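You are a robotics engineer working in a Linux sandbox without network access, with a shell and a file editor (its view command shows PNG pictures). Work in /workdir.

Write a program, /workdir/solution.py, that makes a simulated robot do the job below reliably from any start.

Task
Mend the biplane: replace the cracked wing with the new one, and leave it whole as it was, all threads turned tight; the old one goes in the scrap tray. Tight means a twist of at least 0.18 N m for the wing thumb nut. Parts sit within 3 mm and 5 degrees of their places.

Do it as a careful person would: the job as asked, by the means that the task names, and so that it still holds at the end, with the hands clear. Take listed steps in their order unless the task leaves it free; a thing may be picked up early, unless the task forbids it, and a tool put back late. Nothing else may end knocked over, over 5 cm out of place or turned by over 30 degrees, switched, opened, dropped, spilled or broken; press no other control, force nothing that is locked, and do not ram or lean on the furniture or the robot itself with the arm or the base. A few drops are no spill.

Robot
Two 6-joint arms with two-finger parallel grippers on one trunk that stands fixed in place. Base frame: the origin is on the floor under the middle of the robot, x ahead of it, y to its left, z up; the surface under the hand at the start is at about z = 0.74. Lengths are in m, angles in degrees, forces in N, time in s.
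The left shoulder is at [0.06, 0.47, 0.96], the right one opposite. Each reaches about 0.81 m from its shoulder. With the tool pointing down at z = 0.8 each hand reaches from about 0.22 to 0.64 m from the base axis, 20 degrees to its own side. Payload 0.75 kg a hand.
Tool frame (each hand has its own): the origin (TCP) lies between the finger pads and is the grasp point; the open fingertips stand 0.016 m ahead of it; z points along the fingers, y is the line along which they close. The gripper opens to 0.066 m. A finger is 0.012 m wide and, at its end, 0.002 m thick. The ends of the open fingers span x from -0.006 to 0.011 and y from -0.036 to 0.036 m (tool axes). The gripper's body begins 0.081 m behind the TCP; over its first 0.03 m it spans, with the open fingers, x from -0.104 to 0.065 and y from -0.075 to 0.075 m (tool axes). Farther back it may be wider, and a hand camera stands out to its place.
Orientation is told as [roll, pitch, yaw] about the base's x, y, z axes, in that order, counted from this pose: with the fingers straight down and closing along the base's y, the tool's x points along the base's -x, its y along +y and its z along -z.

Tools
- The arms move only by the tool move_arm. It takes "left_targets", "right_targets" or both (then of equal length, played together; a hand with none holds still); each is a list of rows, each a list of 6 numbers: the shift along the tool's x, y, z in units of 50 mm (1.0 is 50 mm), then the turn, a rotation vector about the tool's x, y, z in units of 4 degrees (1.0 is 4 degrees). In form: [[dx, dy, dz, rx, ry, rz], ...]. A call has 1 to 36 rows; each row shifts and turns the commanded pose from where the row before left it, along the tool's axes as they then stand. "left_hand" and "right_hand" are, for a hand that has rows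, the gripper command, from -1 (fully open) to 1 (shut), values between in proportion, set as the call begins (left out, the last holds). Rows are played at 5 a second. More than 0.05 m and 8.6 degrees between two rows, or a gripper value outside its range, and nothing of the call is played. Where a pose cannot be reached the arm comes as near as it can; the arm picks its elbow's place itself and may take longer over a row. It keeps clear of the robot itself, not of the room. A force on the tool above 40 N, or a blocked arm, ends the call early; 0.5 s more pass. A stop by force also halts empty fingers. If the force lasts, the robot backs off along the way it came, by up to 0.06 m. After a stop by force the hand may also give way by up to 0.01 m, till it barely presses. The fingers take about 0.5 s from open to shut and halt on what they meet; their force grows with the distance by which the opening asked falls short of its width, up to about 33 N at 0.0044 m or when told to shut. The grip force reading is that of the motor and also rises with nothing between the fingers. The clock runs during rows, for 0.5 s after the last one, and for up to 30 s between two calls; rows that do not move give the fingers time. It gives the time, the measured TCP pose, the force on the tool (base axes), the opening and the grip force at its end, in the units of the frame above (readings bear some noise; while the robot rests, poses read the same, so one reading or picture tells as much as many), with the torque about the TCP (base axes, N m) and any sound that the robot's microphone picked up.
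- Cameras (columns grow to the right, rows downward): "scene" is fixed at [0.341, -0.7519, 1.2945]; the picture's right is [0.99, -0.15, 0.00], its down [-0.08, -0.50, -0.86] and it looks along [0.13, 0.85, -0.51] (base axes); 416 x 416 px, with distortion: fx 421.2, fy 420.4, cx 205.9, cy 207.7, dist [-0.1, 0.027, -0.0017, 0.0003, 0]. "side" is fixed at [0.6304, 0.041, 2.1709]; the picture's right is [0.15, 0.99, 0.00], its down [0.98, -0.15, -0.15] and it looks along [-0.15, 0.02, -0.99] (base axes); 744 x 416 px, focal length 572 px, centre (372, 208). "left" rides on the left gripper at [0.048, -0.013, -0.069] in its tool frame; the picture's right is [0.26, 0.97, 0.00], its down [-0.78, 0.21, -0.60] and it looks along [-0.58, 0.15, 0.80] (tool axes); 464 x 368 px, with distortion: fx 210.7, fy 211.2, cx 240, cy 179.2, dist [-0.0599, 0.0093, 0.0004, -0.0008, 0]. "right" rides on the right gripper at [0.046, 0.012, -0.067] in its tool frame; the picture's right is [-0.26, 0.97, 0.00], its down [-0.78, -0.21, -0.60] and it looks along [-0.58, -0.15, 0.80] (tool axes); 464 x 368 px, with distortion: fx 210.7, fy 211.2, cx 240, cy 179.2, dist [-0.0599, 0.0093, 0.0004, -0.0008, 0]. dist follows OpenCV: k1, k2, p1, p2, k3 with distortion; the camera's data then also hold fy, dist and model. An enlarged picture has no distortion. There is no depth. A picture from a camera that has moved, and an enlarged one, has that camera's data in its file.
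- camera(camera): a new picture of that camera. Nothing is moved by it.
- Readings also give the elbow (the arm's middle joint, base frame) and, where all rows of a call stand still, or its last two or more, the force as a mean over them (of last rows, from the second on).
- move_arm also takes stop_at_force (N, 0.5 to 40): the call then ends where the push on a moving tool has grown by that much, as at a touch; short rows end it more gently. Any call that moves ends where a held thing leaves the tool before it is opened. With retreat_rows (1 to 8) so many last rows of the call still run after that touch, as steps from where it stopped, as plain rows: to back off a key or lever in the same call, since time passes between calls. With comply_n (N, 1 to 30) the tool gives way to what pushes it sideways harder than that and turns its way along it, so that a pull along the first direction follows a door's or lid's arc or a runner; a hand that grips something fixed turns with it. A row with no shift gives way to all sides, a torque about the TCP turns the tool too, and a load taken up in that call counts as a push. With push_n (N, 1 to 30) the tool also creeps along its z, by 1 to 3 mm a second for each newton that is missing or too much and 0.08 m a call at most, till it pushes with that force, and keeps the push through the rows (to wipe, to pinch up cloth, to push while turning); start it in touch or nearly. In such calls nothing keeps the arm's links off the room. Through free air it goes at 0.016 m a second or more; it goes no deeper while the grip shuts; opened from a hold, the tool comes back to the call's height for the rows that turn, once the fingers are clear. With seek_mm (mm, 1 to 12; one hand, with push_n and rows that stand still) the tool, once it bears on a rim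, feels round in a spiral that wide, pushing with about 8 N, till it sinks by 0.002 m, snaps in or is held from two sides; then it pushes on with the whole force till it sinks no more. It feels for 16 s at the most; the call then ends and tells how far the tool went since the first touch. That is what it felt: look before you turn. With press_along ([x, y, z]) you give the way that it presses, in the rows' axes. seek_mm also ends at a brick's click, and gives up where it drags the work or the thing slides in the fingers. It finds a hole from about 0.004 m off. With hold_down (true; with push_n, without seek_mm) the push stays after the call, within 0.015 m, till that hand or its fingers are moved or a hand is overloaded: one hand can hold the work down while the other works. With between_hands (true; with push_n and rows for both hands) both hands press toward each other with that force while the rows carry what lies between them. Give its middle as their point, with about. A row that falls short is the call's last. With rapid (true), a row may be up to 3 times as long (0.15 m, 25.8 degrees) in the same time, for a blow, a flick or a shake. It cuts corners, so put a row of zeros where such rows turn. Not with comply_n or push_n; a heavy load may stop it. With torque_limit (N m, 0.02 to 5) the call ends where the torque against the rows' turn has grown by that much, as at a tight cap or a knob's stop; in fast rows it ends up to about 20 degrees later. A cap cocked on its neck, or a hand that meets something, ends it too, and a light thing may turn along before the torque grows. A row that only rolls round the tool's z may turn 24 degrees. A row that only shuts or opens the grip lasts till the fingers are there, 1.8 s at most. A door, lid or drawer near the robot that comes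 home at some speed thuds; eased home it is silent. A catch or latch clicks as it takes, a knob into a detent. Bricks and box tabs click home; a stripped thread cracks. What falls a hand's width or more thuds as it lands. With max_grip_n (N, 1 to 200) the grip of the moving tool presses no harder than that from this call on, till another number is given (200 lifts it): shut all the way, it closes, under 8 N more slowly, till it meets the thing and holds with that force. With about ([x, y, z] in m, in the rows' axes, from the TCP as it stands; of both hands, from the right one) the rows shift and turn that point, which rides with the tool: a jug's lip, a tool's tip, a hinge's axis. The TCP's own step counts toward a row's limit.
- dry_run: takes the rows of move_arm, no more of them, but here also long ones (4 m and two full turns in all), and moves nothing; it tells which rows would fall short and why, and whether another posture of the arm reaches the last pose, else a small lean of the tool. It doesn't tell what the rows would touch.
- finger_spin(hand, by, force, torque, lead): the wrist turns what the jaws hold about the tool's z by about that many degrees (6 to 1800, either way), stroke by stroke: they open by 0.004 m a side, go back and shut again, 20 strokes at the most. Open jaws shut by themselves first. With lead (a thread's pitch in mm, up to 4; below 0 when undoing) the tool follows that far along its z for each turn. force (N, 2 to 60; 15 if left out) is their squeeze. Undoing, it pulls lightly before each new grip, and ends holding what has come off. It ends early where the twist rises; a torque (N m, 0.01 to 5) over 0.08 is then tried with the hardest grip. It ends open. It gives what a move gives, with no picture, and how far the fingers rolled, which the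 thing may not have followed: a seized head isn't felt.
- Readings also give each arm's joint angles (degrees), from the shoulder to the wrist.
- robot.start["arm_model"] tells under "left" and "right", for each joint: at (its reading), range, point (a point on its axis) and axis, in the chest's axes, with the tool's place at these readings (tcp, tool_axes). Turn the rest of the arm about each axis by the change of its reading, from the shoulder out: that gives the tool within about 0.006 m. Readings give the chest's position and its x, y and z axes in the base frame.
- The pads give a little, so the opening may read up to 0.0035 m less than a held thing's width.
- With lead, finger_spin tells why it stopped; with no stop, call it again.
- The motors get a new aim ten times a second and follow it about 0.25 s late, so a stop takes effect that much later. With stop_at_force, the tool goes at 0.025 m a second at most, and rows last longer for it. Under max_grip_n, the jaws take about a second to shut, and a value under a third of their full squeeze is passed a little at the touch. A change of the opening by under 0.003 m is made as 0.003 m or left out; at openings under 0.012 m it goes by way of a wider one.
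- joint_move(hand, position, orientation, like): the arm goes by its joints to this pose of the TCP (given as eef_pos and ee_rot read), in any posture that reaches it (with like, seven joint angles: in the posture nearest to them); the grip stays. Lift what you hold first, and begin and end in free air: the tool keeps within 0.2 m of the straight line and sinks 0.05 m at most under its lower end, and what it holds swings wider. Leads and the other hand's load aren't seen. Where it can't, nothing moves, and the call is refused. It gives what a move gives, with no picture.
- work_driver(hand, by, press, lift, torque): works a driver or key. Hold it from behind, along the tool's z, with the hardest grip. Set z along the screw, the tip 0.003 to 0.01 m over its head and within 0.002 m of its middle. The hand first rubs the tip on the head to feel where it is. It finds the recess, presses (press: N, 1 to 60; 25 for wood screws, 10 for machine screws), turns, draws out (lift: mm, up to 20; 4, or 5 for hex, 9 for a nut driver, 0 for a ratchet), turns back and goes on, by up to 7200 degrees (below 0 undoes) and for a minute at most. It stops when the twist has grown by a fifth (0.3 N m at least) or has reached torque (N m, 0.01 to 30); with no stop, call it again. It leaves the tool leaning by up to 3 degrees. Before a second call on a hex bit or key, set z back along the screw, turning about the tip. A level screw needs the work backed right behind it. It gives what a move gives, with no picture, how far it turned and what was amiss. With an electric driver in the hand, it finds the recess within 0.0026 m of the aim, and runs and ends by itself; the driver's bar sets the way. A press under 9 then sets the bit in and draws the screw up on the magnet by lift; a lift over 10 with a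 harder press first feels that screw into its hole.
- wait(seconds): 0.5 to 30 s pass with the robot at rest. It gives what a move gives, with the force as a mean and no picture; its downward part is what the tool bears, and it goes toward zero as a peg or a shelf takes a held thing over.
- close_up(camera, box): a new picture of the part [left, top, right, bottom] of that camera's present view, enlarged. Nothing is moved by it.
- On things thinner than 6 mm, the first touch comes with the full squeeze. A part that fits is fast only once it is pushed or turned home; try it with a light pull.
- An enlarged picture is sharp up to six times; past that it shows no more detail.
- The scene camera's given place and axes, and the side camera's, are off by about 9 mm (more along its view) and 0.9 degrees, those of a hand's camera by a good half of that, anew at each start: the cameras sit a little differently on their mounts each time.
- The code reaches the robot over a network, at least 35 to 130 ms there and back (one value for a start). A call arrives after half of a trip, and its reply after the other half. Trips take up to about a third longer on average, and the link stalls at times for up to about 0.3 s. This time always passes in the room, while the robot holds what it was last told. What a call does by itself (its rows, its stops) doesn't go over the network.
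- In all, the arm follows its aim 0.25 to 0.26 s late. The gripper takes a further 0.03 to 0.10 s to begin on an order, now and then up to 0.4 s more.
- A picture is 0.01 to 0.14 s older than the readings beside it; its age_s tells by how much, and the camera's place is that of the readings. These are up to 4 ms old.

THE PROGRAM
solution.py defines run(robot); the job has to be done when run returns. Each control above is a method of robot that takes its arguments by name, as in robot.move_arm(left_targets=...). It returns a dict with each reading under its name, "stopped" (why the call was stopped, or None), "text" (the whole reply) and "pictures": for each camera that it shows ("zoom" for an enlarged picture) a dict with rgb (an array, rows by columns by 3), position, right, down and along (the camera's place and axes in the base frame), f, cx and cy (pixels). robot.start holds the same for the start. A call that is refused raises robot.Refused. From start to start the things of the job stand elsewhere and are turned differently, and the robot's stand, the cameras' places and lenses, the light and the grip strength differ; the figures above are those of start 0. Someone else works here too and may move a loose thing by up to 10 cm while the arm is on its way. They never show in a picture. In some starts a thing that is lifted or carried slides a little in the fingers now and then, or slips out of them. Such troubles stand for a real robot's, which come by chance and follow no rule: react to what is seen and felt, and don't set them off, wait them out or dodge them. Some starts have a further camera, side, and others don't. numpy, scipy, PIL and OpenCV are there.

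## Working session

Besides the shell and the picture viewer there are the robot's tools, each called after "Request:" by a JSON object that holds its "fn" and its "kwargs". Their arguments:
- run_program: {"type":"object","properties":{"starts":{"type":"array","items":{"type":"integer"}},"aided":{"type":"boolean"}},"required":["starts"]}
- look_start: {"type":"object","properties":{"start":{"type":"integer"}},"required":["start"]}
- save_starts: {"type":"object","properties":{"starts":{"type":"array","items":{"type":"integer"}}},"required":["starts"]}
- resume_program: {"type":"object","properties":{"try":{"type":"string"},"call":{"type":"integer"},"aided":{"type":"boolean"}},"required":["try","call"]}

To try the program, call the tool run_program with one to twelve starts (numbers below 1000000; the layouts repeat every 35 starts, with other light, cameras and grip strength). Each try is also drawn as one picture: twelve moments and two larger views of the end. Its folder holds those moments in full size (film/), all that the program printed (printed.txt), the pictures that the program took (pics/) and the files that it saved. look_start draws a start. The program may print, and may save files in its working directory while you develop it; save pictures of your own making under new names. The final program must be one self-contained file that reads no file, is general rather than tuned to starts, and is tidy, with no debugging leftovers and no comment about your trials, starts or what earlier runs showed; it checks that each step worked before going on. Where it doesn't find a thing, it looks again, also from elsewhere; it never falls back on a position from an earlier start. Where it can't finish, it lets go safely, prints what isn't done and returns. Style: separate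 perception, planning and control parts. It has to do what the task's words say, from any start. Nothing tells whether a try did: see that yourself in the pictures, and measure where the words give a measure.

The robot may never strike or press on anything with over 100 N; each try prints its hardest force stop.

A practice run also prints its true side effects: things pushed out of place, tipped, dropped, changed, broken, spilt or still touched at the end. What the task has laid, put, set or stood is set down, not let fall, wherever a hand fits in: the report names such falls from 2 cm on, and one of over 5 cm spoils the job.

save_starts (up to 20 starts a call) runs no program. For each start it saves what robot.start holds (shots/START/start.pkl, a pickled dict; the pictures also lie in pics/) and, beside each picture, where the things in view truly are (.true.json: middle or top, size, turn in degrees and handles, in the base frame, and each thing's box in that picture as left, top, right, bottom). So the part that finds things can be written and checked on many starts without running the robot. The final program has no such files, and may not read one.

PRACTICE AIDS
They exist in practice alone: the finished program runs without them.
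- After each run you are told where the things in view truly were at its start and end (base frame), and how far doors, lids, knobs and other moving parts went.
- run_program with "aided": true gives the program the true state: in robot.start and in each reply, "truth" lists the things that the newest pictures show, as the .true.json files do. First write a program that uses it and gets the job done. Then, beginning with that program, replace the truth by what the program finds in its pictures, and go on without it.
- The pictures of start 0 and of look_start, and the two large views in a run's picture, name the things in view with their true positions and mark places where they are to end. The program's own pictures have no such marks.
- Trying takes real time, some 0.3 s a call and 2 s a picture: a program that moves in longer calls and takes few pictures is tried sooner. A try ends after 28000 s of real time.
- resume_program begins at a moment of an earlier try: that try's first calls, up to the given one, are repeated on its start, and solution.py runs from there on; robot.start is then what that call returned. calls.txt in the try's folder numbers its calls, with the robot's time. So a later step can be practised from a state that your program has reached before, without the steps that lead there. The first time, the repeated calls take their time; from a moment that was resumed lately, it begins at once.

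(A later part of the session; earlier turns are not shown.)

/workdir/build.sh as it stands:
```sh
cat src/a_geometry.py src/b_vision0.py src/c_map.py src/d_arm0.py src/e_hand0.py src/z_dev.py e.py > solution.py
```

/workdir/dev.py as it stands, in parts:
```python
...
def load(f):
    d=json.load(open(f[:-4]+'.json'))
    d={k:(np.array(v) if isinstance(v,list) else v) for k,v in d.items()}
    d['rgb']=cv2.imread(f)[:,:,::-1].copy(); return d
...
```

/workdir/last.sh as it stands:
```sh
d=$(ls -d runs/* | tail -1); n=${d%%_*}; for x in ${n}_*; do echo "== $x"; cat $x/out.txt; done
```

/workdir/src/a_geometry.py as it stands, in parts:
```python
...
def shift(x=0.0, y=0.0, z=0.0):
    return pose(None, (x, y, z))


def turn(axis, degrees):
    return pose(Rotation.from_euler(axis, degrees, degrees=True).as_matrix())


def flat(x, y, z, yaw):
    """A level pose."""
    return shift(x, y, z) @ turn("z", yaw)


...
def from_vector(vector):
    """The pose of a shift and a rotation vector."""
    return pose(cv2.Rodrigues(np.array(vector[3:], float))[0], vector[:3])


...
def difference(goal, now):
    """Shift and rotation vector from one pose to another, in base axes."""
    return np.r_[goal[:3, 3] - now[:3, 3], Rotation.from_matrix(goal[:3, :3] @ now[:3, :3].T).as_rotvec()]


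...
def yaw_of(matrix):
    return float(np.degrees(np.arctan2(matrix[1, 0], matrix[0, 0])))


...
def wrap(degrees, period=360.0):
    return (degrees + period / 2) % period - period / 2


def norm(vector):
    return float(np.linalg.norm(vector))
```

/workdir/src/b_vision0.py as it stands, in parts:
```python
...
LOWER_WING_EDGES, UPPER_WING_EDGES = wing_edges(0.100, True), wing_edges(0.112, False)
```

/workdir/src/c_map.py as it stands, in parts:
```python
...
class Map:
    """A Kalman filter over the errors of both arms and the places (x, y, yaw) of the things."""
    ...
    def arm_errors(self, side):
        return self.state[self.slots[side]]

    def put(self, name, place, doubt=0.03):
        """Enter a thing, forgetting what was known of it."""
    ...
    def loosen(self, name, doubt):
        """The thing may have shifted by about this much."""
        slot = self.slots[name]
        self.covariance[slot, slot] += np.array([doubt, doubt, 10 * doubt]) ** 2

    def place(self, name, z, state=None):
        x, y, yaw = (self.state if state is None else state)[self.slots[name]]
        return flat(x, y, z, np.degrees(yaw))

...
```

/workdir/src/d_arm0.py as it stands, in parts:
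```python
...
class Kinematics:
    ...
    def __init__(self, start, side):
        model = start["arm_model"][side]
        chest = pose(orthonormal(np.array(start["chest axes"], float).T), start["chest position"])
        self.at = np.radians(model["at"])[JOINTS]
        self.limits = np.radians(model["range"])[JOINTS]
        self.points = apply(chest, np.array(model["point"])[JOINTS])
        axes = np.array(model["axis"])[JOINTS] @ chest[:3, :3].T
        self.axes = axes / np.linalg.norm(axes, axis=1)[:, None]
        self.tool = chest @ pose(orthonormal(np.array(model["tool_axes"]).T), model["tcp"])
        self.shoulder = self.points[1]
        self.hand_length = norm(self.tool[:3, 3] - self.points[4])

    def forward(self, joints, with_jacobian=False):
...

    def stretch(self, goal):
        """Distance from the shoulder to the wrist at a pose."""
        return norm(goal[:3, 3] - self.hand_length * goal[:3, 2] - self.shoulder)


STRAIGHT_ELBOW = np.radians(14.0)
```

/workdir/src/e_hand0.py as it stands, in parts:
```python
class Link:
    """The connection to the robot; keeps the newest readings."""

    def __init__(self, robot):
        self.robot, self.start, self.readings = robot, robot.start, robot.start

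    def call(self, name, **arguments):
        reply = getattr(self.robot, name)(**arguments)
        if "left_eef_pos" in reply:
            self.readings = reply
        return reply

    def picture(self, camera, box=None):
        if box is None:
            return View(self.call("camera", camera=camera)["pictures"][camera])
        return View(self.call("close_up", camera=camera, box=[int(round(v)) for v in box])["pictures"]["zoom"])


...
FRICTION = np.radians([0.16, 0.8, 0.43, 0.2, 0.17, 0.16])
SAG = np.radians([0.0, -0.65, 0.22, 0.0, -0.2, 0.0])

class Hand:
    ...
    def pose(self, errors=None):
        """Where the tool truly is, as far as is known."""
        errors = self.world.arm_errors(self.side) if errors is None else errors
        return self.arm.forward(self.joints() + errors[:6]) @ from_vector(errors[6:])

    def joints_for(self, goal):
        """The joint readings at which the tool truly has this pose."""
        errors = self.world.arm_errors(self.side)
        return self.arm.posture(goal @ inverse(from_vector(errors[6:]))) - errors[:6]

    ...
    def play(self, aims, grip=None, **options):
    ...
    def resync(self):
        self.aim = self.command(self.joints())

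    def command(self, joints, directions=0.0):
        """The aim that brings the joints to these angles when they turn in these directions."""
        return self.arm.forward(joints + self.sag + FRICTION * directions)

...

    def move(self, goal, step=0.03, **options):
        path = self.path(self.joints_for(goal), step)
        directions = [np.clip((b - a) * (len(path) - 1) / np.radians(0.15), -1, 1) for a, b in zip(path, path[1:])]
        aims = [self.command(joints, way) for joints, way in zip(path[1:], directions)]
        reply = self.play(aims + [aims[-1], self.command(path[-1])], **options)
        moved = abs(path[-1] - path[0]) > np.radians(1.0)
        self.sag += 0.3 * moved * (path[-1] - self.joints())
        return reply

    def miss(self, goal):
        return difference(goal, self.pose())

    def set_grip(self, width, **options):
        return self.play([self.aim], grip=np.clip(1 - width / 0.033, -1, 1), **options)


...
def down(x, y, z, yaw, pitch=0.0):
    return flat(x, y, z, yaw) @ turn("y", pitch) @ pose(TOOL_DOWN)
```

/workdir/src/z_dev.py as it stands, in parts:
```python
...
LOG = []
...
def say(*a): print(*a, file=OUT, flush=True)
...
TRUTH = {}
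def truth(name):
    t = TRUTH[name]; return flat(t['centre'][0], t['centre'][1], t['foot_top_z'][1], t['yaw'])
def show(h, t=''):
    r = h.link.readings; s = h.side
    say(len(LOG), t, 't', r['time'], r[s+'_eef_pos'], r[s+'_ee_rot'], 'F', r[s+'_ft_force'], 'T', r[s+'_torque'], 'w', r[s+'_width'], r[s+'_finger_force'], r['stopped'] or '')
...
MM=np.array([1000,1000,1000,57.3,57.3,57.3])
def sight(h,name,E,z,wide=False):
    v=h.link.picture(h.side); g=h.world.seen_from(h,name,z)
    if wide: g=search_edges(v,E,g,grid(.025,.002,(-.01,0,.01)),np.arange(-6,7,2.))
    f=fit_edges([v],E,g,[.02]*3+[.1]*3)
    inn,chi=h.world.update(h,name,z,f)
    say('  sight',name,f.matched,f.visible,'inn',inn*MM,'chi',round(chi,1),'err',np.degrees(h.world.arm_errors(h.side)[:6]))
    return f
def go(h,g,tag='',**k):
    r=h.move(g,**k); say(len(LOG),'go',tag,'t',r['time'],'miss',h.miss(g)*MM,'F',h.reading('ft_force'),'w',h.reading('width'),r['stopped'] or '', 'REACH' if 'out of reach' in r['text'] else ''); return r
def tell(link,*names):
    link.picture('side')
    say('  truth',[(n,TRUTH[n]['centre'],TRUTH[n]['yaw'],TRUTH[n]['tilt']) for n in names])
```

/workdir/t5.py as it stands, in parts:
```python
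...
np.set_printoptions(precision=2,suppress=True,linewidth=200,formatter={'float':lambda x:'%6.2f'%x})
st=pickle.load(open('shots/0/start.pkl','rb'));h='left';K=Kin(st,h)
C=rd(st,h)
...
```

```bash
cd /workdir && cat > t9.py <<'E'
import glob,numpy as np
np.set_printoptions(precision=2, suppress=True, linewidth=200)
n=sorted(glob.glob('runs/*'))[-1].split('_')[0]
for d in sorted(glob.glob(n+'_*')):
    A=np.array([l.split()[1:] for l in open(d+'/out.txt') if l.startswith('V')],float)
    for c in np.unique(A[:,0]):
        B=A[A[:,0]==c]; print(d,c,'move mean',B[:,2:5].mean(0),'sd',B[:,2:5].std(0),'joint mean',B[:,14:20].mean(0),'sd',B[:,14:20].std(0),'sag',B[:,20:].mean(0))
        for v in np.unique(B[:,1]):
            C=B[B[:,1]==v]; print('  ',v,C[:,5:8].mean(0),'sd',C[:,5:8].std(0,ddof=1),'joints',C[:,8:14].mean(0),C[:,8:14].std(0,ddof=1))
E
python3 t9.py
```

```text
runs/011_start0 0.45 move mean [0.04 0.1  0.53] sd [0.95 0.73 0.75] joint mean [ 0.01 -0.05 -0.02 -0.06  0.02 -0.  ] sd [0.1  0.15 0.23 0.07 0.14 0.12] sag [-0.03 -0.4   0.06  0.   -0.19 -0.06]
   0.0 [-0.07 -0.   -0.6 ] sd [0.51 0.41 1.33] joints [ 0.03 -0.03  0.16 -0.06 -0.19 -0.06] [0.05 0.07 0.18 0.06 0.12 0.12]
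   1.0 [-0.14  0.59 -1.54] sd [0.55 0.41 2.06] joints [-0.02  0.18  0.   -0.13  0.02  0.05] [0.08 0.12 0.23 0.08 0.21 0.09]
   2.0 [-0.06  0.52 -0.9 ] sd [0.82 1.06 0.93] joints [-0.03  0.04  0.12 -0.08 -0.15 -0.05] [0.11 0.18 0.21 0.05 0.12 0.13]
   3.0 [ 0.32  0.66 -1.86] sd [0.73 0.34 0.81] joints [-0.05  0.2   0.05 -0.08 -0.17  0.03] [0.04 0.19 0.19 0.15 0.13 0.16]
   4.0 [-0.26 -0.11 -0.48] sd [0.8  0.3  1.35] joints [ 0.02 -0.07  0.21 -0.03 -0.2   0.01] [0.04 0.12 0.25 0.07 0.16 0.11]
   5.0 [-0.24  0.33  0.54] sd [0.59 0.59 1.2 ] joints [-0.02 -0.17  0.17 -0.05 -0.13 -0.04] [0.08 0.1  0.12 0.05 0.2  0.15]
runs/011_start0 0.5 move mean [-53.35 -59.26  48.34] sd [129.5   62.58 102.41] joint mean [ 4.61 -4.26 -6.49  1.77  9.98  0.85] sd [ 6.87 27.3  27.12  4.25 16.04  4.75] sag [-16.44  90.14   7.56  -2.64  25.55  -0.51]
   0.0 [-23.15 -53.35  28.2 ] sd [ 36.81  64.2  100.05] joints [ 5.3  -2.11 -2.15  0.33  1.81  2.25] [ 5.06  9.46 21.6   5.45 18.61  0.79]
   1.0 [-23.93 -60.    51.52] sd [39.3  71.07 95.08] joints [ 5.7  -2.63 -5.57  1.03  6.48  1.21] [ 5.92 13.   24.04  4.85 16.52  4.02]
   2.0 [-18.84 -66.22  18.27] sd [ 26.01  66.94 125.82] joints [ 6.33  1.95 -7.28  1.21  3.55  1.76] [ 5.71  6.01 18.48  4.24 23.83  3.42]
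   3.0 [-68.34 -62.47  44.84] sd [137.95  66.27  37.5 ] joints [ 5.07 -7.65 -1.64  3.09  9.82  2.77] [ 5.79 32.91 41.53  3.35 10.81  4.37]
   4.0 [-99.15 -67.58  72.05] sd [222.42  71.26 105.23] joints [  3.31 -10.7   -6.96   3.21  18.14  -0.22] [10.53 47.44 40.67  3.51  8.14  6.85]
   5.0 [-37.24 -76.48  57.42] sd [112.08  68.76 133.1 ] joints [  7.05  -1.67 -10.89   2.11  10.9    3.41] [ 5.14 23.63 15.33  5.85 13.08  2.52]
runs/011_start16 0.45 move mean [-0.01 -0.41  0.43] sd [1.33 0.94 1.44] joint mean [ 0.02 -0.02 -0.05  0.06  0.06 -0.  ] sd [0.12 0.29 0.4  0.07 0.22 0.16] sag [ 0.06 -0.42  0.05  0.   -0.15  0.1 ]
   0.0 [ 0.24 -0.02 -1.54] sd [0.64 1.1  1.96] joints [ 0.    0.2  -0.02  0.01 -0.06 -0.  ] [0.12 0.19 0.14 0.1  0.15 0.19]
   1.0 [ 0.84 -0.1  -0.84] sd [0.77 0.59 2.79] joints [-0.01  0.22 -0.19  0.06 -0.02 -0.03] [0.07 0.26 0.43 0.08 0.37 0.07]
   2.0 [ 0.3  -0.92 -1.04] sd [0.52 0.53 1.24] joints [ 0.1   0.07  0.1   0.04 -0.22  0.19] [0.05 0.23 0.24 0.05 0.2  0.17]
   3.0 [ 0.1  -0.12 -0.72] sd [1.   0.53 2.87] joints [-0.    0.09 -0.01  0.04 -0.03 -0.01] [0.08 0.2  0.3  0.1  0.28 0.08]
   4.0 [ 0.38 -0.06  1.16] sd [0.36 0.64 1.57] joints [-0.02 -0.11 -0.04  0.06 -0.05 -0.05] [0.08 0.14 0.27 0.09 0.29 0.22]
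   5.0 [0.78 0.12 0.02] sd [0.74 1.1  1.45] joints [-0.03  0.08 -0.13  0.03 -0.05  0.09] [0.12 0.17 0.19 0.1  0.18 0.13]
runs/011_start16 0.5 move mean [-86.88 -41.64 -77.87] sd [96.41 80.97 70.9 ] joint mean [  1.28 -10.26  36.81   6.03 -25.65  -4.85] sd [ 9.91 13.56 36.79 21.32 25.92 13.03] sag [ -14.57   92.02 -221.49    7.17  231.84    8.3 ]
   0.0 [-47.71 -63.96 -39.42] sd [38.15 89.97 41.94] joints [  4.53 -11.    28.16   7.18 -19.28  -3.75] [ 5.79  9.69 19.02 11.88 12.08 13.06]
   1.0 [-59.3  -54.89 -52.02] sd [69.04 92.05 64.09] joints [  4.04 -10.74  30.45   6.24 -21.39  -3.96] [ 5.98 15.41 31.37 13.58 18.22 12.11]
   2.0 [-98.76 -44.26 -93.32] sd [112.84  83.61  85.35] joints [  1.17 -11.37  42.76   9.71 -27.75  -8.83] [ 8.48 11.3  38.64 18.74 24.54 12.62]
   3.0 [-101.74  -34.53  -91.16] sd [113.51  86.2   86.26] joints [ -1.09 -10.3   41.43  10.33 -29.44  -8.49] [12.14 14.08 45.39 27.99 33.81 17.14]
   4.0 [-114.12  -33.63  -84.86] sd [140.42  91.09  88.82] joints [ -1.49 -11.67  42.17   7.22 -29.43  -4.56] [14.54 17.72 49.59 30.99 35.   16.15]
   5.0 [-114.19  -30.97  -98.24] sd [147.47  95.42  86.72] joints [ -3.55  -7.22  38.92   8.71 -27.55  -9.94] [19.64 14.75 49.82 32.67 33.25 21.62]
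```

```bash
cd /workdir && python3 - <<'E'
s=open('src/e_hand0.py').read()
s=s.replace('''    def move(self, goal, step=0.03, **options):
        path = self.path(self.joints_for(goal), step)
''','''    def reaches(self, goal, margin=0.0):
        errors = self.world.arm_errors(self.side)
        joints = self.joints_for(goal)
        miss = difference(goal, self.arm.forward(joints + errors[:6]) @ from_vector(errors[6:]))
        return norm(miss) < 1e-3 and self.arm.allows(joints, margin)

    def move(self, goal, step=0.03, **options):
        if not self.reaches(goal):
            raise Setback(f"the {self.side} hand does not reach {goal[:3, 3].round(3)}")
        path = self.path(self.joints_for(goal), step)
''').replace('''        self.sag += 0.3 * moved * (path[-1] - self.joints())
''','''        if not reply["stopped"]:
            self.sag += 0.3 * moved * np.clip(path[-1] - self.joints(), -0.01, 0.01)
''')
s=s.replace('class Link:','''class Setback(Exception):
    """A step did not work."""


class Link:''')
open('src/e_hand0.py','w').write(s)
s=open('src/d_arm0.py').read()
s=s.replace('''    def stretch(self''','''    def allows(self, joints, margin=0.0):
        slack = np.radians(1.0 + margin)
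        inside = (joints > self.limits[:, 0] + slack).all() and (joints < self.limits[:, 1] - slack).all()
        return bool(inside and joints[2] > STRAIGHT_ELBOW + 4 * slack)

    def stretch(self''')
open('src/d_arm0.py','w').write(s)
import pickle
st=pickle.load(open('shots/0/start.pkl','rb'));print(st['arm_model']['left']['range'],st['arm_model']['right']['range'])
E
cat > e.py <<'E'
def experiment(robot):
    link=Link(robot);W=Map();h=Hand(link,W,'left');rng=np.random.default_rng(2)
    def rt(g):
        d=g[:3,3]-h.arm.shoulder; return turn('z',np.degrees(np.arctan2(d[1],d[0])))[:3,:3]
    g=down(.45,.2,.94,-30);go(h,shift(z=.03)@g);go(h,g);R=rt(g)
    for name,ax,amps in (('rad',[1,0,0],(2,3,4,5,6,8)),('tan',[0,1,0],(2,3,4,5,6)),('z',[0,0,1],(6,8,10,12,15))):
      for a in amps:
        out=[]
        for s in (1,1,-1,-1,1,-1):
            p0=h.pose();c=h.command(h.joints())
            h.play([shift(*(R@np.array(ax)*s*a/1000))@c,c])
            out.append((difference(h.pose(),p0)[:3]@R*1000*s).round(1))
        say(name,a,*out)
    for j,amps in ((0,(.25,.35,.45,.6)),(2,(.6,.8,1,1.3)),(3,(.4,.6,.8)),(4,(.3,.5,.7,1.)),(1,(1,1.2,1.5))):
      for a in amps:
        out=[]
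        for s in (1,1,-1,-1,1,-1):
            p0=h.pose();q=h.joints()
            h.play([h.command(q+np.eye(6)[j]*np.radians(a)*s),h.command(q)])
            out.append((difference(h.pose(),p0)[:3]@R*1000*s).round(1))
        say('joint',j,a,*out)
E
sh build.sh
```

```text
[[-175.0, 175.0], [-104.0, 70.0], [0.0, 0.0], [2.0, 178.0], [-175.0, 175.0], [-105.0, 126.0], [-175.0, 175.0]] [[-175.0, 175.0], [-104.0, 70.0], [0.0, 0.0], [2.0, 178.0], [-175.0, 175.0], [-105.0, 126.0], [-175.0, 175.0]]
```

Request:
{"fn": "run_program", "kwargs": {"starts": [0,16], "aided": true}}

```text
start 0: the program ran to its end; ended at 201 s after 206 calls; force stops 0; side effects: none; picture: runs/012_start0/film.png
truly, at the start (base frame, m): biplane fuselage middle [0.451, 0.126, 0.799], turned 140.0 degrees; new wing middle [0.472, 0.361, 0.757], turned -72.0 degrees; red cabin block middle [0.473, 0.152, 0.822], turned 140.0 degrees; upper wing middle [0.473, 0.152, 0.822], turned 140.0 degrees; wing thumb nut middle [0.473, 0.152, 0.852], turned 140.0 degrees; cracked wing middle [0.473, 0.152, 0.801], turned 140.0 degrees; scrap tray top [0.55, -0.2, 0.744], turned -90.0 degrees; scrap tray middle [0.55, -0.2, 0.751], turned -90.0 degrees
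truly, at the end (base frame, m): biplane fuselage middle [0.451, 0.126, 0.799], turned 140.0 degrees; new wing middle [0.472, 0.361, 0.757], turned -72.0 degrees; red cabin block middle [0.473, 0.152, 0.822], turned 140.0 degrees; upper wing middle [0.473, 0.152, 0.822], turned 140.0 degrees; wing thumb nut middle [0.473, 0.152, 0.852], turned 140.0 degrees; cracked wing middle [0.473, 0.152, 0.801], turned 140.0 degrees; scrap tray top [0.55, -0.2, 0.744], turned -90.0 degrees; scrap tray middle [0.55, -0.2, 0.751], turned -90.0 degrees; leaflet middle [0.776, 0.101, 0.873], turned -82.0 degrees

start 16: the program ran to its end; ended at 215 s after 206 calls; force stops 0; side effects: none; picture: runs/012_start16/film.png
truly, at the start (base frame, m): biplane fuselage middle [0.436, 0.068, 0.799], turned 175.0 degrees; new wing middle [0.503, 0.344, 0.757], turned -79.0 degrees; red cabin block middle [0.439, 0.102, 0.822], turned 175.0 degrees; upper wing middle [0.439, 0.102, 0.822], turned 175.0 degrees; wing thumb nut middle [0.439, 0.102, 0.852], turned 175.0 degrees; cracked wing middle [0.439, 0.102, 0.801], turned 175.0 degrees; scrap tray top [0.5, -0.25, 0.744], turned -90.0 degrees; wing rest middle [0.503, 0.344, 0.747], turned -79.0 degrees; scrap tray middle [0.5, -0.25, 0.751], turned -90.0 degrees
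truly, at the end (base frame, m): biplane fuselage middle [0.436, 0.068, 0.799], turned 175.0 degrees; new wing middle [0.503, 0.344, 0.757], turned -79.0 degrees; red cabin block middle [0.439, 0.102, 0.822], turned 175.0 degrees; upper wing middle [0.439, 0.102, 0.822], turned 175.0 degrees; wing thumb nut middle [0.439, 0.102, 0.852], turned 175.0 degrees; cracked wing middle [0.439, 0.102, 0.801], turned 175.0 degrees; scrap tray top [0.5, -0.25, 0.744], turned -90.0 degrees; scrap tray middle [0.5, -0.25, 0.751], turned -90.0 degrees; wing rest middle [0.503, 0.344, 0.747], turned -79.0 degrees; leaflet middle [0.79, 0.079, 0.873], turned -86.0 degrees
```

```bash
cd /workdir && sh last.sh
```

```text
== runs/012_start0
1 go  t 2.5 miss [ 0.   -0.8  -0.9   0.09 -0.05 -0.2 ] F [-1.2, 0.1, -0.5] w 0.0661  
2 go  t 3.9 miss [-0.8   0.4  -0.8   0.01  0.22  0.1 ] F [4.0, -3.0, 1.3] w 0.0661  
rad 2 [-0.2  0.3  0.6] [ 0.4 -0.2  1. ] [0.1 0.1 0. ] [ 0.1 -0.1 -0.1] [-0.4 -0.   0.1] [0.4 0.1 0.1]
rad 3 [0.5 0.1 0.6] [0.2 0.  0.8] [0.3 0.1 0.4] [ 1.  -0.3  1.5] [ 0.6 -0.   0.1] [1.  0.2 1.8]
rad 4 [ 0.4  0.1 -0.5] [ 0.5 -0.   0.9] [ 1.7 -0.   2.3] [ 0.9 -0.1  1. ] [1.4 0.1 1. ] [ 2.1 -0.1  1.8]
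rad 5 [0.9 0.1 1.2] [ 0.9 -0.1  2. ] [ 1.5 -0.4  1.8] [2.4 0.2 3.8] [1.1 0.2 0.8] [ 1.9 -0.1  2. ]
rad 6 [ 1.6 -0.1  1.7] [1.9 0.6 3. ] [ 1.6 -0.2  2.1] [ 2.2 -0.   2.9] [1.9 0.3 2.3] [ 2.3 -0.2  1.9]
rad 8 [ 1.1  0.3 -0.3] [1.6 0.  1.6] [ 2.3  0.2 -0.2] [ 2.4 -0.   1. ] [ 0.3  0.2 -1.1] [ 2.1 -0.  -0.6]
tan 2 [ 0.3 -0.1  0.3] [-0.1 -0.1  0. ] [ 0.2  0.8 -0.3] [-0.1  0.7 -0.2] [-0.   0.   0.1] [-0. -0. -0.]
tan 3 [-0.1  0.1  0. ] [-0.1  0.   0.1] [-0.   0.6 -0.1] [0.  0.6 0.2] [0.1 0.3 0.1] [ 0.   1.2 -0.1]
tan 4 [-0.   0.7 -0.1] [-0.   0.2  0.1] [-0.   1.6 -0.2] [ 0.  1. -0.] [0.2 1.3 0.2] [ 0.2  1.5 -0. ]
tan 5 [-0.2  1.   0.1] [-0.   0.4  0.2] [-0.   2.3  0. ] [ 0.1  1.5 -0. ] [0.3 1.3 0.1] [0.2 1.3 0.1]
tan 6 [-0.2  2.2  0.1] [-0.   1.9 -0.1] [ 0.   1.7 -0.1] [-0.   2.3 -0.2] [ 0.1  1.9 -0.1] [ 0.1  1.4 -0.2]
z 6 [-1.   0.4 -0.1] [-0.3  0.4  0.1] [-0.9  0.   0.9] [ 0.  -0.   0.1] [-1.1 -0.   0.4] [-0.7 -0.1  1.4]
z 8 [-1.  -0.2  0.2] [-0.6 -0.  -0.6] [ 1.4 -0.3  4.1] [2.3 0.  2.5] [0.6 0.3 1.2] [0.4 0.1 0.8]
z 10 [ 0.6 -0.1  1.7] [-1.3 -0.3  0.7] [2.2 0.2 2.2] [0.1 0.3 1.5] [-0.4 -0.1  0.8] [ 1.8 -0.2  3.9]
z 12 [-0.1 -0.1 -0.5] [-0.3  0.1 -0.6] [2.4 0.1 3.8] [ 1.8 -0.5  3.4] [-0.5  0.   0.4] [1.5 0.1 4. ]
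z 15 [0.4 0.4 1.8] [-0.4 -0.   1.3] [2.7 0.1 3.7] [ 2.3 -0.3  3.4] [0.6 0.3 0.9] [2.6 0.1 2.4]
joint 0 0.25 [0.1 0.3 0.2] [-0.  -0.   0.1] [ 0.1 -0.1  0. ] [-0.  -0.  -0.1] [ 0.1 -0.1  0.1] [ 0.  -0.2 -0.2]
joint 0 0.35 [-0.  -0.1  0.1] [ 0.   0.1 -0. ] [ 0.1 -0.4 -0. ] [ 0.1 -0.   0.1] [-0.1 -0.2 -0. ] [ 0.1 -0.2  0.1]
joint 0 0.45 [ 0.4 -1.5  0.2] [ 0.  -0.2  0. ] [-0.4 -0.5  0. ] [ 0.2 -0.7  0. ] [-0.2 -1.   0.2] [ 0.1 -0.4 -0.1]
joint 0 0.6 [ 0.7 -2.3 -0.2] [-0.3 -1.1 -0.1] [-0.2 -1.3  0.6] [ 0.  -0.6 -0. ] [ 0.1 -1.7  0.4] [-0.1 -1.1  0.1]
joint 2 0.6 [-1.8  0.2 -2.1] [0.1 0.4 0.1] [-0.6 -0.4 -0.1] [-0.7 -0.7 -0.5] [-0.9  0.5 -0.9] [-0.2 -0.5 -0.1]
joint 2 0.8 [-1.6  0.5 -1.5] [-2.3  0.6 -2. ] [-0.2 -0.4 -0.2] [-0.1 -0.1 -0.2] [-1.8  0.2 -2.1] [-0.4 -0.3 -0.2]
joint 2 1 [-2.6  0.3 -2.7] [-2.8  0.  -2.9] [-0.5 -0.5 -0. ] [-0.7 -0.2  0.1] [-4.   0.2 -3.2] [-0.9 -0.3  0.4]
joint 2 1.3 [-4.3  0.3 -3. ] [-3.3  0.4 -3.4] [-0.  -0.5  0.5] [-0.4 -0.5 -0.2] [-3.5  0.5 -2.8] [-0.2 -0.8  0. ]
joint 3 0.4 [-0.1  0.  -0.3] [-0.2 -0.  -0.1] [0.2 0.  0.3] [ 0.4 -0.8  0.9] [-0.1  0.  -0. ] [ 0.1 -0.3  0.4]
joint 3 0.6 [-0.4 -0.4 -1.2] [-0.4 -0.1 -0.7] [ 0.2 -0.8  0.4] [-0.  -0.5  0. ] [-0.1 -0.4 -0.1] [ 0.  -0.4 -0. ]
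joint 3 0.8 [-0.2 -0.8 -0.5] [0.  0.1 0.1] [ 0.2 -0.7  0.3] [-0.  -1.4 -0.3] [-0.1 -0.6 -0. ] [-0.1 -1.9 -0.1]
joint 4 0.3 [-0.6 -0.  -0.3] [-1.   0.  -1.3] [-0.1 -0.1  0.5] [-0.1  0.  -0. ] [-0.1  0.  -0. ] [ 0.1  0.1 -0. ]
joint 4 0.5 [-0.3  0.4  0.2] [-0.1  0.4  0.2] [0. 0. 0.] [ 0.1  0.1 -0. ] [-0.7  0.3 -0.1] [ 0.1 -0.1 -0. ]
joint 4 0.7 [-0.6  0.2 -0.4] [-0.5  0.2  0.2] [-1.  -0.2 -0. ] [-1.3 -0.2  0.8] [-0.9 -0.1 -0.7] [-1.2  0.1  0.4]
joint 4 1.0 [-1.8  0.3 -0.9] [-1.1  0.4 -0.4] [-1.7  0.2  0.3] [-0.4 -0.   0.5] [-0.8  0.7  0.1] [-0.9  0.1 -0.3]
joint 1 1 [ 0.1  0.3 -0.4] [ 0.1  0.3 -1.4] [-0.7 -0.2 -0.8] [-0.3 -0.7 -1.1] [ 0.1  0.2 -0.2] [-0.5 -0.2 -1.5]
joint 1 1.2 [-0.3  0.4 -0.4] [-0.1  0.4 -0.2] [ 0.  -0.4 -2.6] [-0.4 -0.  -2.6] [ 0.8  0.1 -0.2] [-0.4 -0.6 -1.8]
joint 1 1.5 [ 0.5  0.2 -0.3] [ 0.2  0.2 -0.3] [-1.4 -0.2 -3.1] [-0.9 -0.4 -2.9] [ 0.   0.6 -0.3] [-1.2  0.1 -4.3]
== runs/012_start16
1 go  t 2.6 miss [-0.6  -2.2   0.    0.1   0.17  0.  ] F [3.7, -1.6, 1.1] w 0.0659  
2 go  t 4.2 miss [ 0.7  -0.1   1.3  -0.01 -0.22  0.1 ] F [2.8, -2.3, -1.4] w 0.0659  
rad 2 [0.  0.1 0.1] [ 0.1 -0.   0.1] [-0.   0.  -0.2] [-0.1 -0.1 -0.1] [ 1.6 -0.   1.9] [ 0.4 -0.1 -0.5]
rad 3 [ 1.5 -0.2  2.9] [ 1.3 -0.2  4.1] [1.1 0.5 2.7] [ 0.3 -0.1  1.1] [ 1.  -0.   1.3] [ 0.4  0.  -0.1]
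rad 4 [1.  0.1 2.1] [ 1.2 -0.1  3. ] [ 0.2 -0.2  0.2] [ 1.1 -0.2  2.1] [ 0.5 -0.2  1.8] [ 0.8 -0.3  0.2]
rad 5 [ 2.2 -0.2  3.7] [ 0.8 -0.2  1.8] [1.2 0.1 1.6] [ 1.  -0.   1.4] [ 2.2 -0.   3.3] [ 1.9 -0.5  3.3]
rad 6 [1.8 0.2 2.5] [ 1.6 -0.1  3.8] [0.8 0.3 1.9] [1.9 0.3 3.7] [1.4 0.2 2.2] [1.8 0.2 2.2]
rad 8 [2.3 0.2 3.9] [0.8 0.2 0.5] [ 1.8 -0.1 -0.7] [ 2.2 -0.3  0.2] [ 1.3 -0.3  1.9] [ 2.1 -0.  -1.3]
tan 2 [-0.2 -0.   0.4] [ 0.2 -0.1  1.2] [-0.1  0.7 -0.2] [-0.2  0.1 -1.1] [0.5 0.6 1.4] [ 0.1 -0.  -0.9]
tan 3 [-0.3  0.1  0.2] [-0.1  0.   0.1] [-0.1  1.7 -0.2] [0.  1.4 0.2] [-0.2  1.   0.4] [ 0.   0.5 -0.1]
tan 4 [ 0.3  1.3 -0.1] [-0.2  0.7  0. ] [-0.1  1.5 -0.1] [ 0.5  2.5 -0.3] [0.1 0.7 0.1] [-0.2  2.8 -0.9]
tan 5 [0.1 0.6 0.2] [-0.3 -0.3  0.2] [-0.4  2.9 -0.1] [ 0.9  3.1 -0.2] [0.1 0.7 0.1] [ 0.   1.7 -0.1]
tan 6 [0.2 1.1 0.7] [0.5 1.2 0.9] [ 0.1  1.5 -1. ] [-0.2  2.5 -1.1] [0.3 0.6 2.4] [ 0.5  2.8 -1.2]
z 6 [ 0.7 -0.1  2.7] [0.4 0.3 4.9] [ 0.7 -0.1 -0.3] [ 0.1 -0.  -0.1] [ 1.4 -0.   3.5] [ 0.   0.1 -2.2]
z 8 [0.4 0.4 0.7] [ 0.4 -0.4  3.5] [0.8 1.  0.7] [ 0.5 -0.2  0.6] [ 1.7 -0.4  2.9] [ 0.7 -0.1 -0.4]
z 10 [ 1.8 -0.2  4.5] [ 1.8 -0.2  5.2] [1.5 0.1 2.7] [1.2 0.4 3.4] [ 1.6 -0.4  2.1] [1.5 0.3 1. ]
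z 12 [1.  0.1 0.3] [-0.6  0.   0.4] [ 2.1 -0.2  5.4] [ 0.8 -0.1  1.8] [0.6 0.3 1.5] [1.3 0.1 2.8]
z 15 [1.1 0.3 2.4] [ 1.8 -0.3  4.1] [1.  0.3 3. ] [ 1.6 -0.1  4.1] [ 0.6  0.  -0.1] [0.1 1.4 0.7]
joint 0 0.25 [ 0.  -2.5  0.8] [-0.6 -1.3  0.3] [-0.1 -0.1 -0.3] [-0.   0.  -0.1] [ 0.  -0.4  0.1] [-0.2 -0.   0.1]
joint 0 0.35 [-0.1 -0.7  0.2] [-0.2 -1.1  0.1] [-0.  -0.1 -0.1] [-0.1 -0.1 -0.2] [-0.1 -2.   0.2] [ 0.1 -0.1 -0.2]
joint 0 0.45 [-0.5 -3.1  0.3] [-0.5 -2.6  0.3] [ 0.1 -0.1 -0.2] [-0.2  0.7 -0.6] [-0.1 -3.1  0.3] [ 0.4 -0.3 -0.1]
joint 0 0.6 [-0.2 -2.1  0.4] [-0.4 -2.4  0.1] [ 0.2 -0.7 -0.2] [-0.1 -0.6 -0.1] [-0.2 -2.1  0.3] [-0.1 -1.1 -0. ]
joint 2 0.6 [-0.1 -0.1 -0.1] [-0.2 -0.2  0.1] [ 0.   0.1 -0.3] [-1.   0.4 -1.4] [-0.1 -0.6  0.9] [-0.6  0.  -2.6]
joint 2 0.8 [-0.1  0.7  1.7] [-0.5  0.   0.4] [-0.8  0.9 -2.5] [-0.   0.7 -0.7] [-1.2 -0.8 -0.2] [-1.   1.8 -1.4]
joint 2 1 [-1.6 -1.9 -2.4] [-1.2 -1.9 -1.8] [-0.9  1.9 -1.8] [-0.8  1.7 -1.7] [ 1.1 -0.2  2.4] [-2.5  0.3 -4.6]
joint 2 1.3 [-1.1  0.4 -1.6] [-1.1 -0.2  0. ] [-2.   1.1 -4.2] [-1.   1.  -1.5] [-1.6 -0.4 -1.9] [-0.8  0.8 -1.2]
joint 3 0.4 [-0.9  0.  -0.6] [-0.1 -0.3  0.2] [-0.5 -0.5 -0.1] [-0.1  0.1 -0.1] [-0.2 -1.5  0.2] [-0.  -0.5 -0.8]
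joint 3 0.6 [0.2 0.  1.3] [-0.2 -0.3  0.9] [ 0.2 -0.7 -0.3] [-0.1 -0.2 -0.2] [-0.6 -1.1  0.3] [ 0.1  1.1 -0.4]
joint 3 0.8 [-0.2 -1.   2.2] [-0.  -2.2  0.1] [-0.1  0.3 -0.1] [ 0.  -0.4 -0.2] [-0.6 -1.6  0.1] [-0.2 -0.1 -0.3]
joint 4 0.3 [-0.1 -0.4  0.1] [0.2 0.  1. ] [-0.5  0.6 -1.4] [ 0.1  1.5 -1.1] [ 0.  -0.   0.2] [-0.2  0.2 -2. ]
joint 4 0.5 [-0.8 -0.2 -0.1] [-0.8 -0.2  0.3] [-0.2  0.2 -0.1] [-0.   0.2 -0.7] [ 0.8 -0.2  1.2] [-0.3  0.4 -1.1]
joint 4 0.7 [-1.7  0.3  0. ] [-0.6  0.1  0.4] [-0.9  0.4 -0.1] [ 0.8  1.  -0.4] [-1.   0.3  0.9] [-0.5  1.5 -0.6]
joint 4 1.0 [-0.6 -0.4  0.1] [-0.7 -0.2  0.7] [-1.1  0.3 -0.3] [-1.3 -0.2 -0.2] [-0.4  0.1  1.7] [-0.8  0.7  0. ]
joint 1 1 [ 0.  -1.1  1. ] [ 0.  -0.7  0.2] [-0.4 -0.4 -0.3] [ 0.4  0.  -0.3] [-0.2 -0.5  0.7] [1.  1.4 0.1]
joint 1 1.2 [-0.   0.2  0.1] [ 0.1  0.4 -0.3] [ 0.6 -0.4 -0.9] [ 0.1  1.3 -0.7] [ 0.7  0.1 -1.9] [ 0.5  0.7 -0.9]
joint 1 1.5 [ 0.6 -0.3 -2.4] [-0.   0.4 -1.9] [ 0.4 -0.3 -2. ] [ 0.5 -0.2 -1.4] [ 0.4  0.1 -2.1] [-0.   0.2 -1.3]
```

```bash
cd /workdir && python3 - <<'E'
s=open('src/e_hand0.py').read()
s=s.replace('''    def miss(self''','''    def servo(self, goal, tolerance=0.0004, rise=0.0015, tries=14):
        """Tap the arm through its joints' friction until the tool is at the goal."""
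        outward = goal[:3, 3] - self.arm.shoulder
        axes = turn("z", np.degrees(np.arctan2(outward[1], outward[0])))[:3, :3]
        limits = np.array([tolerance, tolerance, rise])
        strength, before = np.ones(3), None
        for count in range(tries):
            miss = self.miss(goal)
            error = miss[:3] @ axes
            off = abs(error) > limits
            twisted = abs(miss[3:]).max() > np.radians(0.8)
            if not off.any() and not twisted:
                return True
            if twisted or (abs(error) > limits + (0.002, 0.002, 0.001)).any():
                self.move(goal)
                before = None
                continue
            if before is not None:
                progress = (before - error) * np.sign(before) / np.maximum(abs(before), 1e-6)
                strength *= np.where(abs(before) > limits, np.where(progress < 0.3, 1.25, np.where(progress > 1.5, 0.75, 1.0)), 1.0)
            tap = off * np.sign(error) * np.minimum((TAP + 1.5 * abs(error)) * strength, 3 * TAP)
            centre = self.command(self.joints())
            self.play([shift(*(axes @ tap)) @ centre, centre])
            before = error
        return False

    def roll(self, degrees, advance=0.0, **options):
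        """Turn the tool about its own axis."""
        count = int(abs(degrees) / 23.5) + 1
        rows = [[0.0, 0.0, advance / count / 0.05, 0.0, 0.0, degrees / count / 4]] * count
        self.aim = self.aim @ shift(z=advance) @ turn("z", degrees)
        reply = self.link.call("move_arm", **{f"{self.side}_targets": rows}, **options)
        if reply["stopped"] or "out of reach" in reply["text"]:
            self.resync()
        return reply

    def miss(self''').replace("SAG = np.radians([0.0, -0.65, 0.22, 0.0, -0.2, 0.0])","SAG = np.radians([0.0, -0.5, 0.1, 0.0, -0.17, 0.0])\nTAP = np.array([0.0025, 0.0025, 0.006])")
open('src/e_hand0.py','w').write(s)
E
cat >> src/z_dev.py <<'E'
def sv(h,g,tag='',**k):
    n=len(LOG);ok=h.servo(g,**k); say(len(LOG),'servo',tag,ok,len(LOG)-n,'t',h.link.readings['time'],'miss',h.miss(g)*MM,'sag',np.degrees(h.sag)); return ok
E
cat > e.py <<'E'
def experiment(robot):
    link=Link(robot);W=Map();h=Hand(link,W,'left')
    U=truth('upper wing');W.put('plane',U)
    def at(x,y,z,yaw=0):
        P=W.place('plane',z); a=wrap(yaw_of(P),180)
        return flat(P[0,3],P[1,3],z,a)@down(x,y,0,yaw)
    def roll_at(z,q5):
        g=at(0,0,z); return g@turn('z',q5-np.degrees(h.joints_for(g)[5]))
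    look=lambda w=False:sight(h,'plane',UPPER_WING_EDGES,.846,w)
    go(h,at(0,0,.97))
    go(h,at(0.0,0,.93));look(True)
    go(h,at(0.04,0,.92,-60));look()
    go(h,at(-0.0,0.03,.92,-60));look()
    go(h,roll_at(.89,150));look()
    go(h,roll_at(.875,150));look()
    go(h,roll_at(.864,150));look()
    for k in range(5):
        z=TRUTH['wing thumb nut']['foot_top_z'][0]+.018
        sv(h,roll_at(z,150));look();sv(h,roll_at(z,150))
        r=h.set_grip(0);show(h,'shut');link.picture('left')
        r=h.roll(-300,-.0008);show(h,'roll');link.picture('left');say(h.miss(at(0,0,z))*MM)
        tell(link,'wing thumb nut','upper wing');say(TRUTH['wing thumb nut'])
        h.set_grip(.05);W.loosen('plane',.002);look();h.roll(300);look()
E
sh build.sh
```

```text
(no output)
```

Request:
{"fn": "run_program", "kwargs": {"starts": [0], "aided": true}}

```text
start 0: the program ran to its end; ended at 121 s after 121 calls; force stops 0; side effects: none; picture: runs/013_start0/film.png
truly, at the start (base frame, m): biplane fuselage middle [0.451, 0.126, 0.799], turned 140.0 degrees; new wing middle [0.472, 0.361, 0.757], turned -72.0 degrees; red cabin block middle [0.473, 0.152, 0.822], turned 140.0 degrees; upper wing middle [0.473, 0.152, 0.822], turned 140.0 degrees; wing thumb nut middle [0.473, 0.152, 0.852], turned 140.0 degrees; cracked wing middle [0.473, 0.152, 0.801], turned 140.0 degrees; scrap tray top [0.55, -0.2, 0.744], turned -90.0 degrees; scrap tray middle [0.55, -0.2, 0.751], turned -90.0 degrees
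truly, at the end (base frame, m): biplane fuselage middle [0.504, 0.144, 0.799], turned -106.0 degrees; new wing middle [0.472, 0.361, 0.757], turned -72.0 degrees; red cabin block middle [0.471, 0.153, 0.822], turned -105.0 degrees; upper wing middle [0.472, 0.153, 0.822], turned -105.0 degrees; wing thumb nut middle [0.471, 0.153, 0.856], turned -163.0 degrees; cracked wing middle [0.471, 0.153, 0.801], turned -105.0 degrees; scrap tray top [0.55, -0.2, 0.744], turned -90.0 degrees; wing rest middle [0.472, 0.361, 0.747], turned -72.0 degrees; leaflet middle [0.776, 0.101, 0.873], turned -82.0 degrees; scrap tray middle [0.55, -0.2, 0.751], turned -90.0 degrees
```

```bash
cd /workdir && sh last.sh
```

```text
== runs/013_start0
1 go  t 2.9 miss [-0.9   1.7   0.3  -0.27 -0.17  0.  ] F [-2.9, 1.4, -1.1] w 0.0661  
2 go  t 4.3 miss [ 0.2   0.8   1.7  -0.21 -0.09  0.  ] F [-3.5, 3.1, -2.6] w 0.0661  
  sight plane 144 158 inn [-4.36  6.96  0.49  0.27  2.81  1.42] chi 1.7 err [-0.02 -0.05  0.28 -0.28  2.31 -0.02]
4 go  t 7.7 miss [-0.51 -0.23 -1.7  -0.14  0.06 -0.11] F [-0.4, 0.6, -0.3] w 0.0661  
  sight plane 130 146 inn [-0.34  0.5  -0.17 -0.82  0.49  0.07] chi 0.9 err [-0.03 -0.03  0.24 -0.13  2.58 -0.43]
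6 go  t 9.2 miss [-1.23 -1.14  3.11 -0.14 -0.02 -0.08] F [11.5, -8.2, 0.7] w 0.0661  
  sight plane 193 228 inn [-1.84 -0.65 -0.61  1.05 -0.11  0.14] chi 6.1 err [-0.06 -0.33  0.63 -0.98  2.16 -1.27]
8 go  t 12.9 miss [ 0.1  -1.62  0.03  0.03  0.19 -0.23] F [-2.5, 1.4, -0.6] w 0.0661  
  sight plane 138 170 inn [ 0.47 -0.36 -0.65  0.85  0.41  0.  ] chi 3.3 err [-0.04 -0.26  0.41 -1.41  2.43 -1.18]
10 go  t 14.2 miss [ 0.45  0.84 -1.33  0.03  0.17  0.32] F [2.6, -1.9, 0.9] w 0.0661  
  sight plane 126 167 inn [ 0.12  0.51 -0.28  0.22  0.08 -0.02] chi 2.9 err [-0.03 -0.28  0.43 -1.43  2.48 -1.15]
12 go  t 15.5 miss [ 0.51 -0.14 -1.05 -0.07  0.22  0.15] F [2.5, -1.4, 0.4] w 0.0661  
  sight plane 126 166 inn [-0.29  0.33  0.    0.15 -0.07 -0.1 ] chi 1.7 err [-0.02 -0.3   0.48 -1.39  2.45 -1.13]
16 servo  True 3 t 18.5 miss [ 0.01 -0.3  -1.33 -0.03  0.21  0.13] sag [ 0.03 -0.69  0.28  0.03 -0.24 -0.11]
  sight plane 127 166 inn [-0.11  0.09  0.08  0.17  0.01 -0.02] chi 0.6 err [-0.02 -0.29  0.47 -1.4   2.44 -1.12]
17 servo  True 0 t 18.5 miss [ 0.02 -0.32 -1.3  -0.06  0.22  0.13] sag [ 0.03 -0.69  0.28  0.03 -0.24 -0.11]
18 shut t 19.8 [0.4708, 0.1461, 0.8653] [2.7, 2.2, 171.0] F [0.0, -1.1, 1.1] T [-0.27, -0.01, 0.02] w 0.0266 32.8 
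20 roll t 23.0 [0.4703, 0.1471, 0.8664] [-0.7, 3.1, 110.0] F [7.2, -5.9, 2.0] T [0.31, 0.14, -0.04] w 0.0266 33.2 
[   0.47   -0.82   -2.56    0.78    0.76 -148.27]
  truth [('wing thumb nut', [0.472, 0.153, 0.853], 79.0, 0), ('upper wing', [0.472, 0.153, 0.822], -174.0, 0)]
{'name': 'wing thumb nut', 'centre': [0.472, 0.153, 0.853], 'size': [0.028, 0.028, 0.013], 'yaw': 79.0, 'tilt': 0, 'foot_top_z': [0.847, 0.86]}
  sight plane 29 157 inn [ 5.39 -1.36 -5.58 -0.72 -1.53 -1.81] chi 21.3 err [-0.01 -0.35  0.51 -1.4   2.32 -1.07]
  sight plane 16 179 inn [ 1.09  0.    0.39 -0.53 -0.08 -0.69] chi 4.4 err [-0.02 -0.34  0.52 -1.41  2.38 -1.04]
28 servo  True 2 t 29.8 miss [-0.17  0.42 -0.83 -0.04  0.1   0.02] sag [ 0.03 -0.69  0.28  0.03 -0.24 -0.12]
  sight plane 20 163 inn [-0.95 -0.09  0.37  0.77  1.22  1.14] chi 12.9 err [-0.02 -0.41  0.64 -1.43  2.27 -0.94]
38 servo  True 9 t 39.0 miss [-0.12 -0.3  -0.18 -0.28  0.03 -0.1 ] sag [ 0.03 -0.69  0.28  0.03 -0.24 -0.12]
39 shut t 40.1 [0.4696, 0.1463, 0.8648] [2.4, 2.0, 164.4] F [0.8, 0.1, -0.1] T [-0.12, -0.15, -0.01] w 0.027 32.6 
41 roll t 43.3 [0.4691, 0.1455, 0.8655] [-0.5, 3.2, 103.8] F [7.1, -6.8, 1.6] T [0.07, 0.01, -0.02] w 0.0266 33.4 
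[   1.62    1.13   -0.97    0.6     0.23 -145.35]
  truth [('wing thumb nut', [0.471, 0.153, 0.854], 19.0, 0), ('upper wing', [0.47, 0.153, 0.822], -174.0, 0)]
{'name': 'wing thumb nut', 'centre': [0.471, 0.153, 0.854], 'size': [0.028, 0.028, 0.013], 'yaw': 19.0, 'tilt': 0, 'foot_top_z': [0.847, 0.861]}
  sight plane 17 160 inn [ 7.94 -1.66 -4.64  0.8   0.41 -2.73] chi 39.4 err [-0.01 -0.56  0.68 -1.54  2.1  -0.82]
  sight plane 12 167 inn [ 3.24 -0.75  0.75  4.92  2.67  2.39] chi 43.5 err [ 0.03 -0.52  0.69 -1.59  1.98 -0.88]
55 servo  True 8 t 56.2 miss [-0.4   0.09 -1.27 -0.13  0.17  0.03] sag [ 0.03 -0.69  0.25  0.03 -0.24 -0.17]
  sight plane 20 165 inn [ 9.21 -1.58  3.89 -0.3   5.61  3.5 ] chi 191.1 err [ 0.09 -0.34  0.58 -1.82  2.21 -1.03]
58 servo  True 2 t 58.4 miss [-0.07  0.11  0.12 -0.14  0.05  0.15] sag [ 0.03 -0.69  0.25  0.03 -0.24 -0.17]
59 shut t 59.4 [0.4726, 0.144, 0.8651] [2.9, 2.3, 160.6] F [-1.4, 1.1, -0.1] T [-0.22, -0.1, 0.03] w 0.0258 33.2 
61 roll t 62.6 [0.4733, 0.1448, 0.8677] [-0.6, 3.8, 99.8] F [2.2, -2.0, -1.4] T [0.02, 0.15, -0.03] w 0.0255 33.3 
[   0.72    1.72   -2.66    1.35    0.15 -143.13]
  truth [('wing thumb nut', [0.474, 0.157, 0.857], -43.0, 3), ('upper wing', [0.473, 0.156, 0.824], -105.0, 3)]
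{'name': 'wing thumb nut', 'centre': [0.474, 0.157, 0.857], 'size': [0.028, 0.028, 0.013], 'yaw': -43.0, 'tilt': 3, 'foot_top_z': [0.849, 0.864]}
  sight plane 13 159 inn [4.75 0.56 0.56 0.33 1.97 0.57] chi 1.9 err [ 0.09 -0.34  0.57 -1.84  2.23 -1.03]
  sight plane 21 165 inn [ 5.49  0.27 -1.4   3.47  1.14  2.16] chi 33.4 err [ 0.13 -0.48  0.75 -1.99  2.04 -0.86]
70 servo  True 3 t 70.2 miss [ 0.02 -0.13  0.43 -0.19  0.08  0.41] sag [ 0.03 -0.69  0.25  0.03 -0.24 -0.15]
  sight plane 14 163 inn [-0.94  0.87 -0.04 -1.08  0.33  1.71] chi 30.0 err [ 0.13 -0.56  0.89 -1.95  1.95 -0.74]
85 servo  False 14 t 85.2 miss [-0.44  0.94 -1.63  0.12  0.14  0.17] sag [ 0.03 -0.69  0.25  0.03 -0.24 -0.11]
86 shut t 86.2 [0.4737, 0.1454, 0.8671] [3.3, 2.2, 165.4] F [-0.3, -0.1, -0.1] T [-0.09, -0.02, 0.0] w 0.0266 32.7 
88 roll t 89.4 [0.4713, 0.1433, 0.8685] [-0.1, 3.9, 104.5] F [0.1, -2.0, -0.3] T [0.14, -0.03, -0.02] w 0.0266 33.5 
[   2.14    3.27   -2.96    1.45    0.16 -145.37]
  truth [('wing thumb nut', [0.472, 0.152, 0.856], -103.0, 0), ('upper wing', [0.472, 0.153, 0.823], -105.0, 0)]
{'name': 'wing thumb nut', 'centre': [0.472, 0.152, 0.856], 'size': [0.028, 0.028, 0.013], 'yaw': -103.0, 'tilt': 0, 'foot_top_z': [0.849, 0.863]}
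  sight plane 27 164 inn [13.77 -0.61 -1.21  1.3   3.57 -3.39] chi 27.1 err [ 0.14 -0.55  0.84 -2.04  2.08 -0.72]
  sight plane 8 168 inn [-0.86 -0.06  2.23 -0.02  2.25  1.24] chi 30.9 err [ 0.14 -0.51  0.93 -2.12  2.   -0.73]
108 servo  False 14 t 109.5 miss [ 0.7   1.   -2.31 -0.07  0.11  0.23] sag [ 0.03 -0.69  0.25  0.03 -0.24 -0.14]
  sight plane 41 163 inn [11.   -2.64  5.73 -4.77  5.52  5.45] chi 504.8 err [-0.   -0.71  1.15 -2.22  1.96 -0.64]
112 servo  True 3 t 112.7 miss [-0.21 -0.23 -1.31 -0.03 -0.1   0.32] sag [ 0.03 -0.69  0.34  0.03 -0.3  -0.12]
113 shut t 113.6 [0.4726, 0.1465, 0.868] [3.7, 2.2, 163.2] F [7.1, -5.8, -0.1] T [0.19, 0.23, -0.02] w 0.027 32.6 
115 roll t 116.8 [0.4704, 0.1444, 0.8677] [-0.1, 4.3, 101.9] F [6.7, -6.9, -0.1] T [0.07, -0.27, 0.0] w 0.0266 33.1 
[   3.62    3.79   -1.12    1.6     0.16 -143.69]
  truth [('wing thumb nut', [0.471, 0.153, 0.856], -163.0, 0), ('upper wing', [0.472, 0.153, 0.822], -105.0, 0)]
{'name': 'wing thumb nut', 'centre': [0.471, 0.153, 0.856], 'size': [0.028, 0.028, 0.013], 'yaw': -163.0, 'tilt': 0, 'foot_top_z': [0.85, 0.863]}
  sight plane 27 155 inn [ 2.09 -0.18  2.21  0.38 -0.73 -5.24] chi 35.0 err [ 0.01 -0.67  1.21 -2.11  1.85 -0.66]
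  sight plane 11 169 inn [-4.52  0.2   0.88 -0.66 -0.36  1.04] chi 21.8 err [-0.03 -0.7   1.28 -2.13  1.61 -0.65]
```

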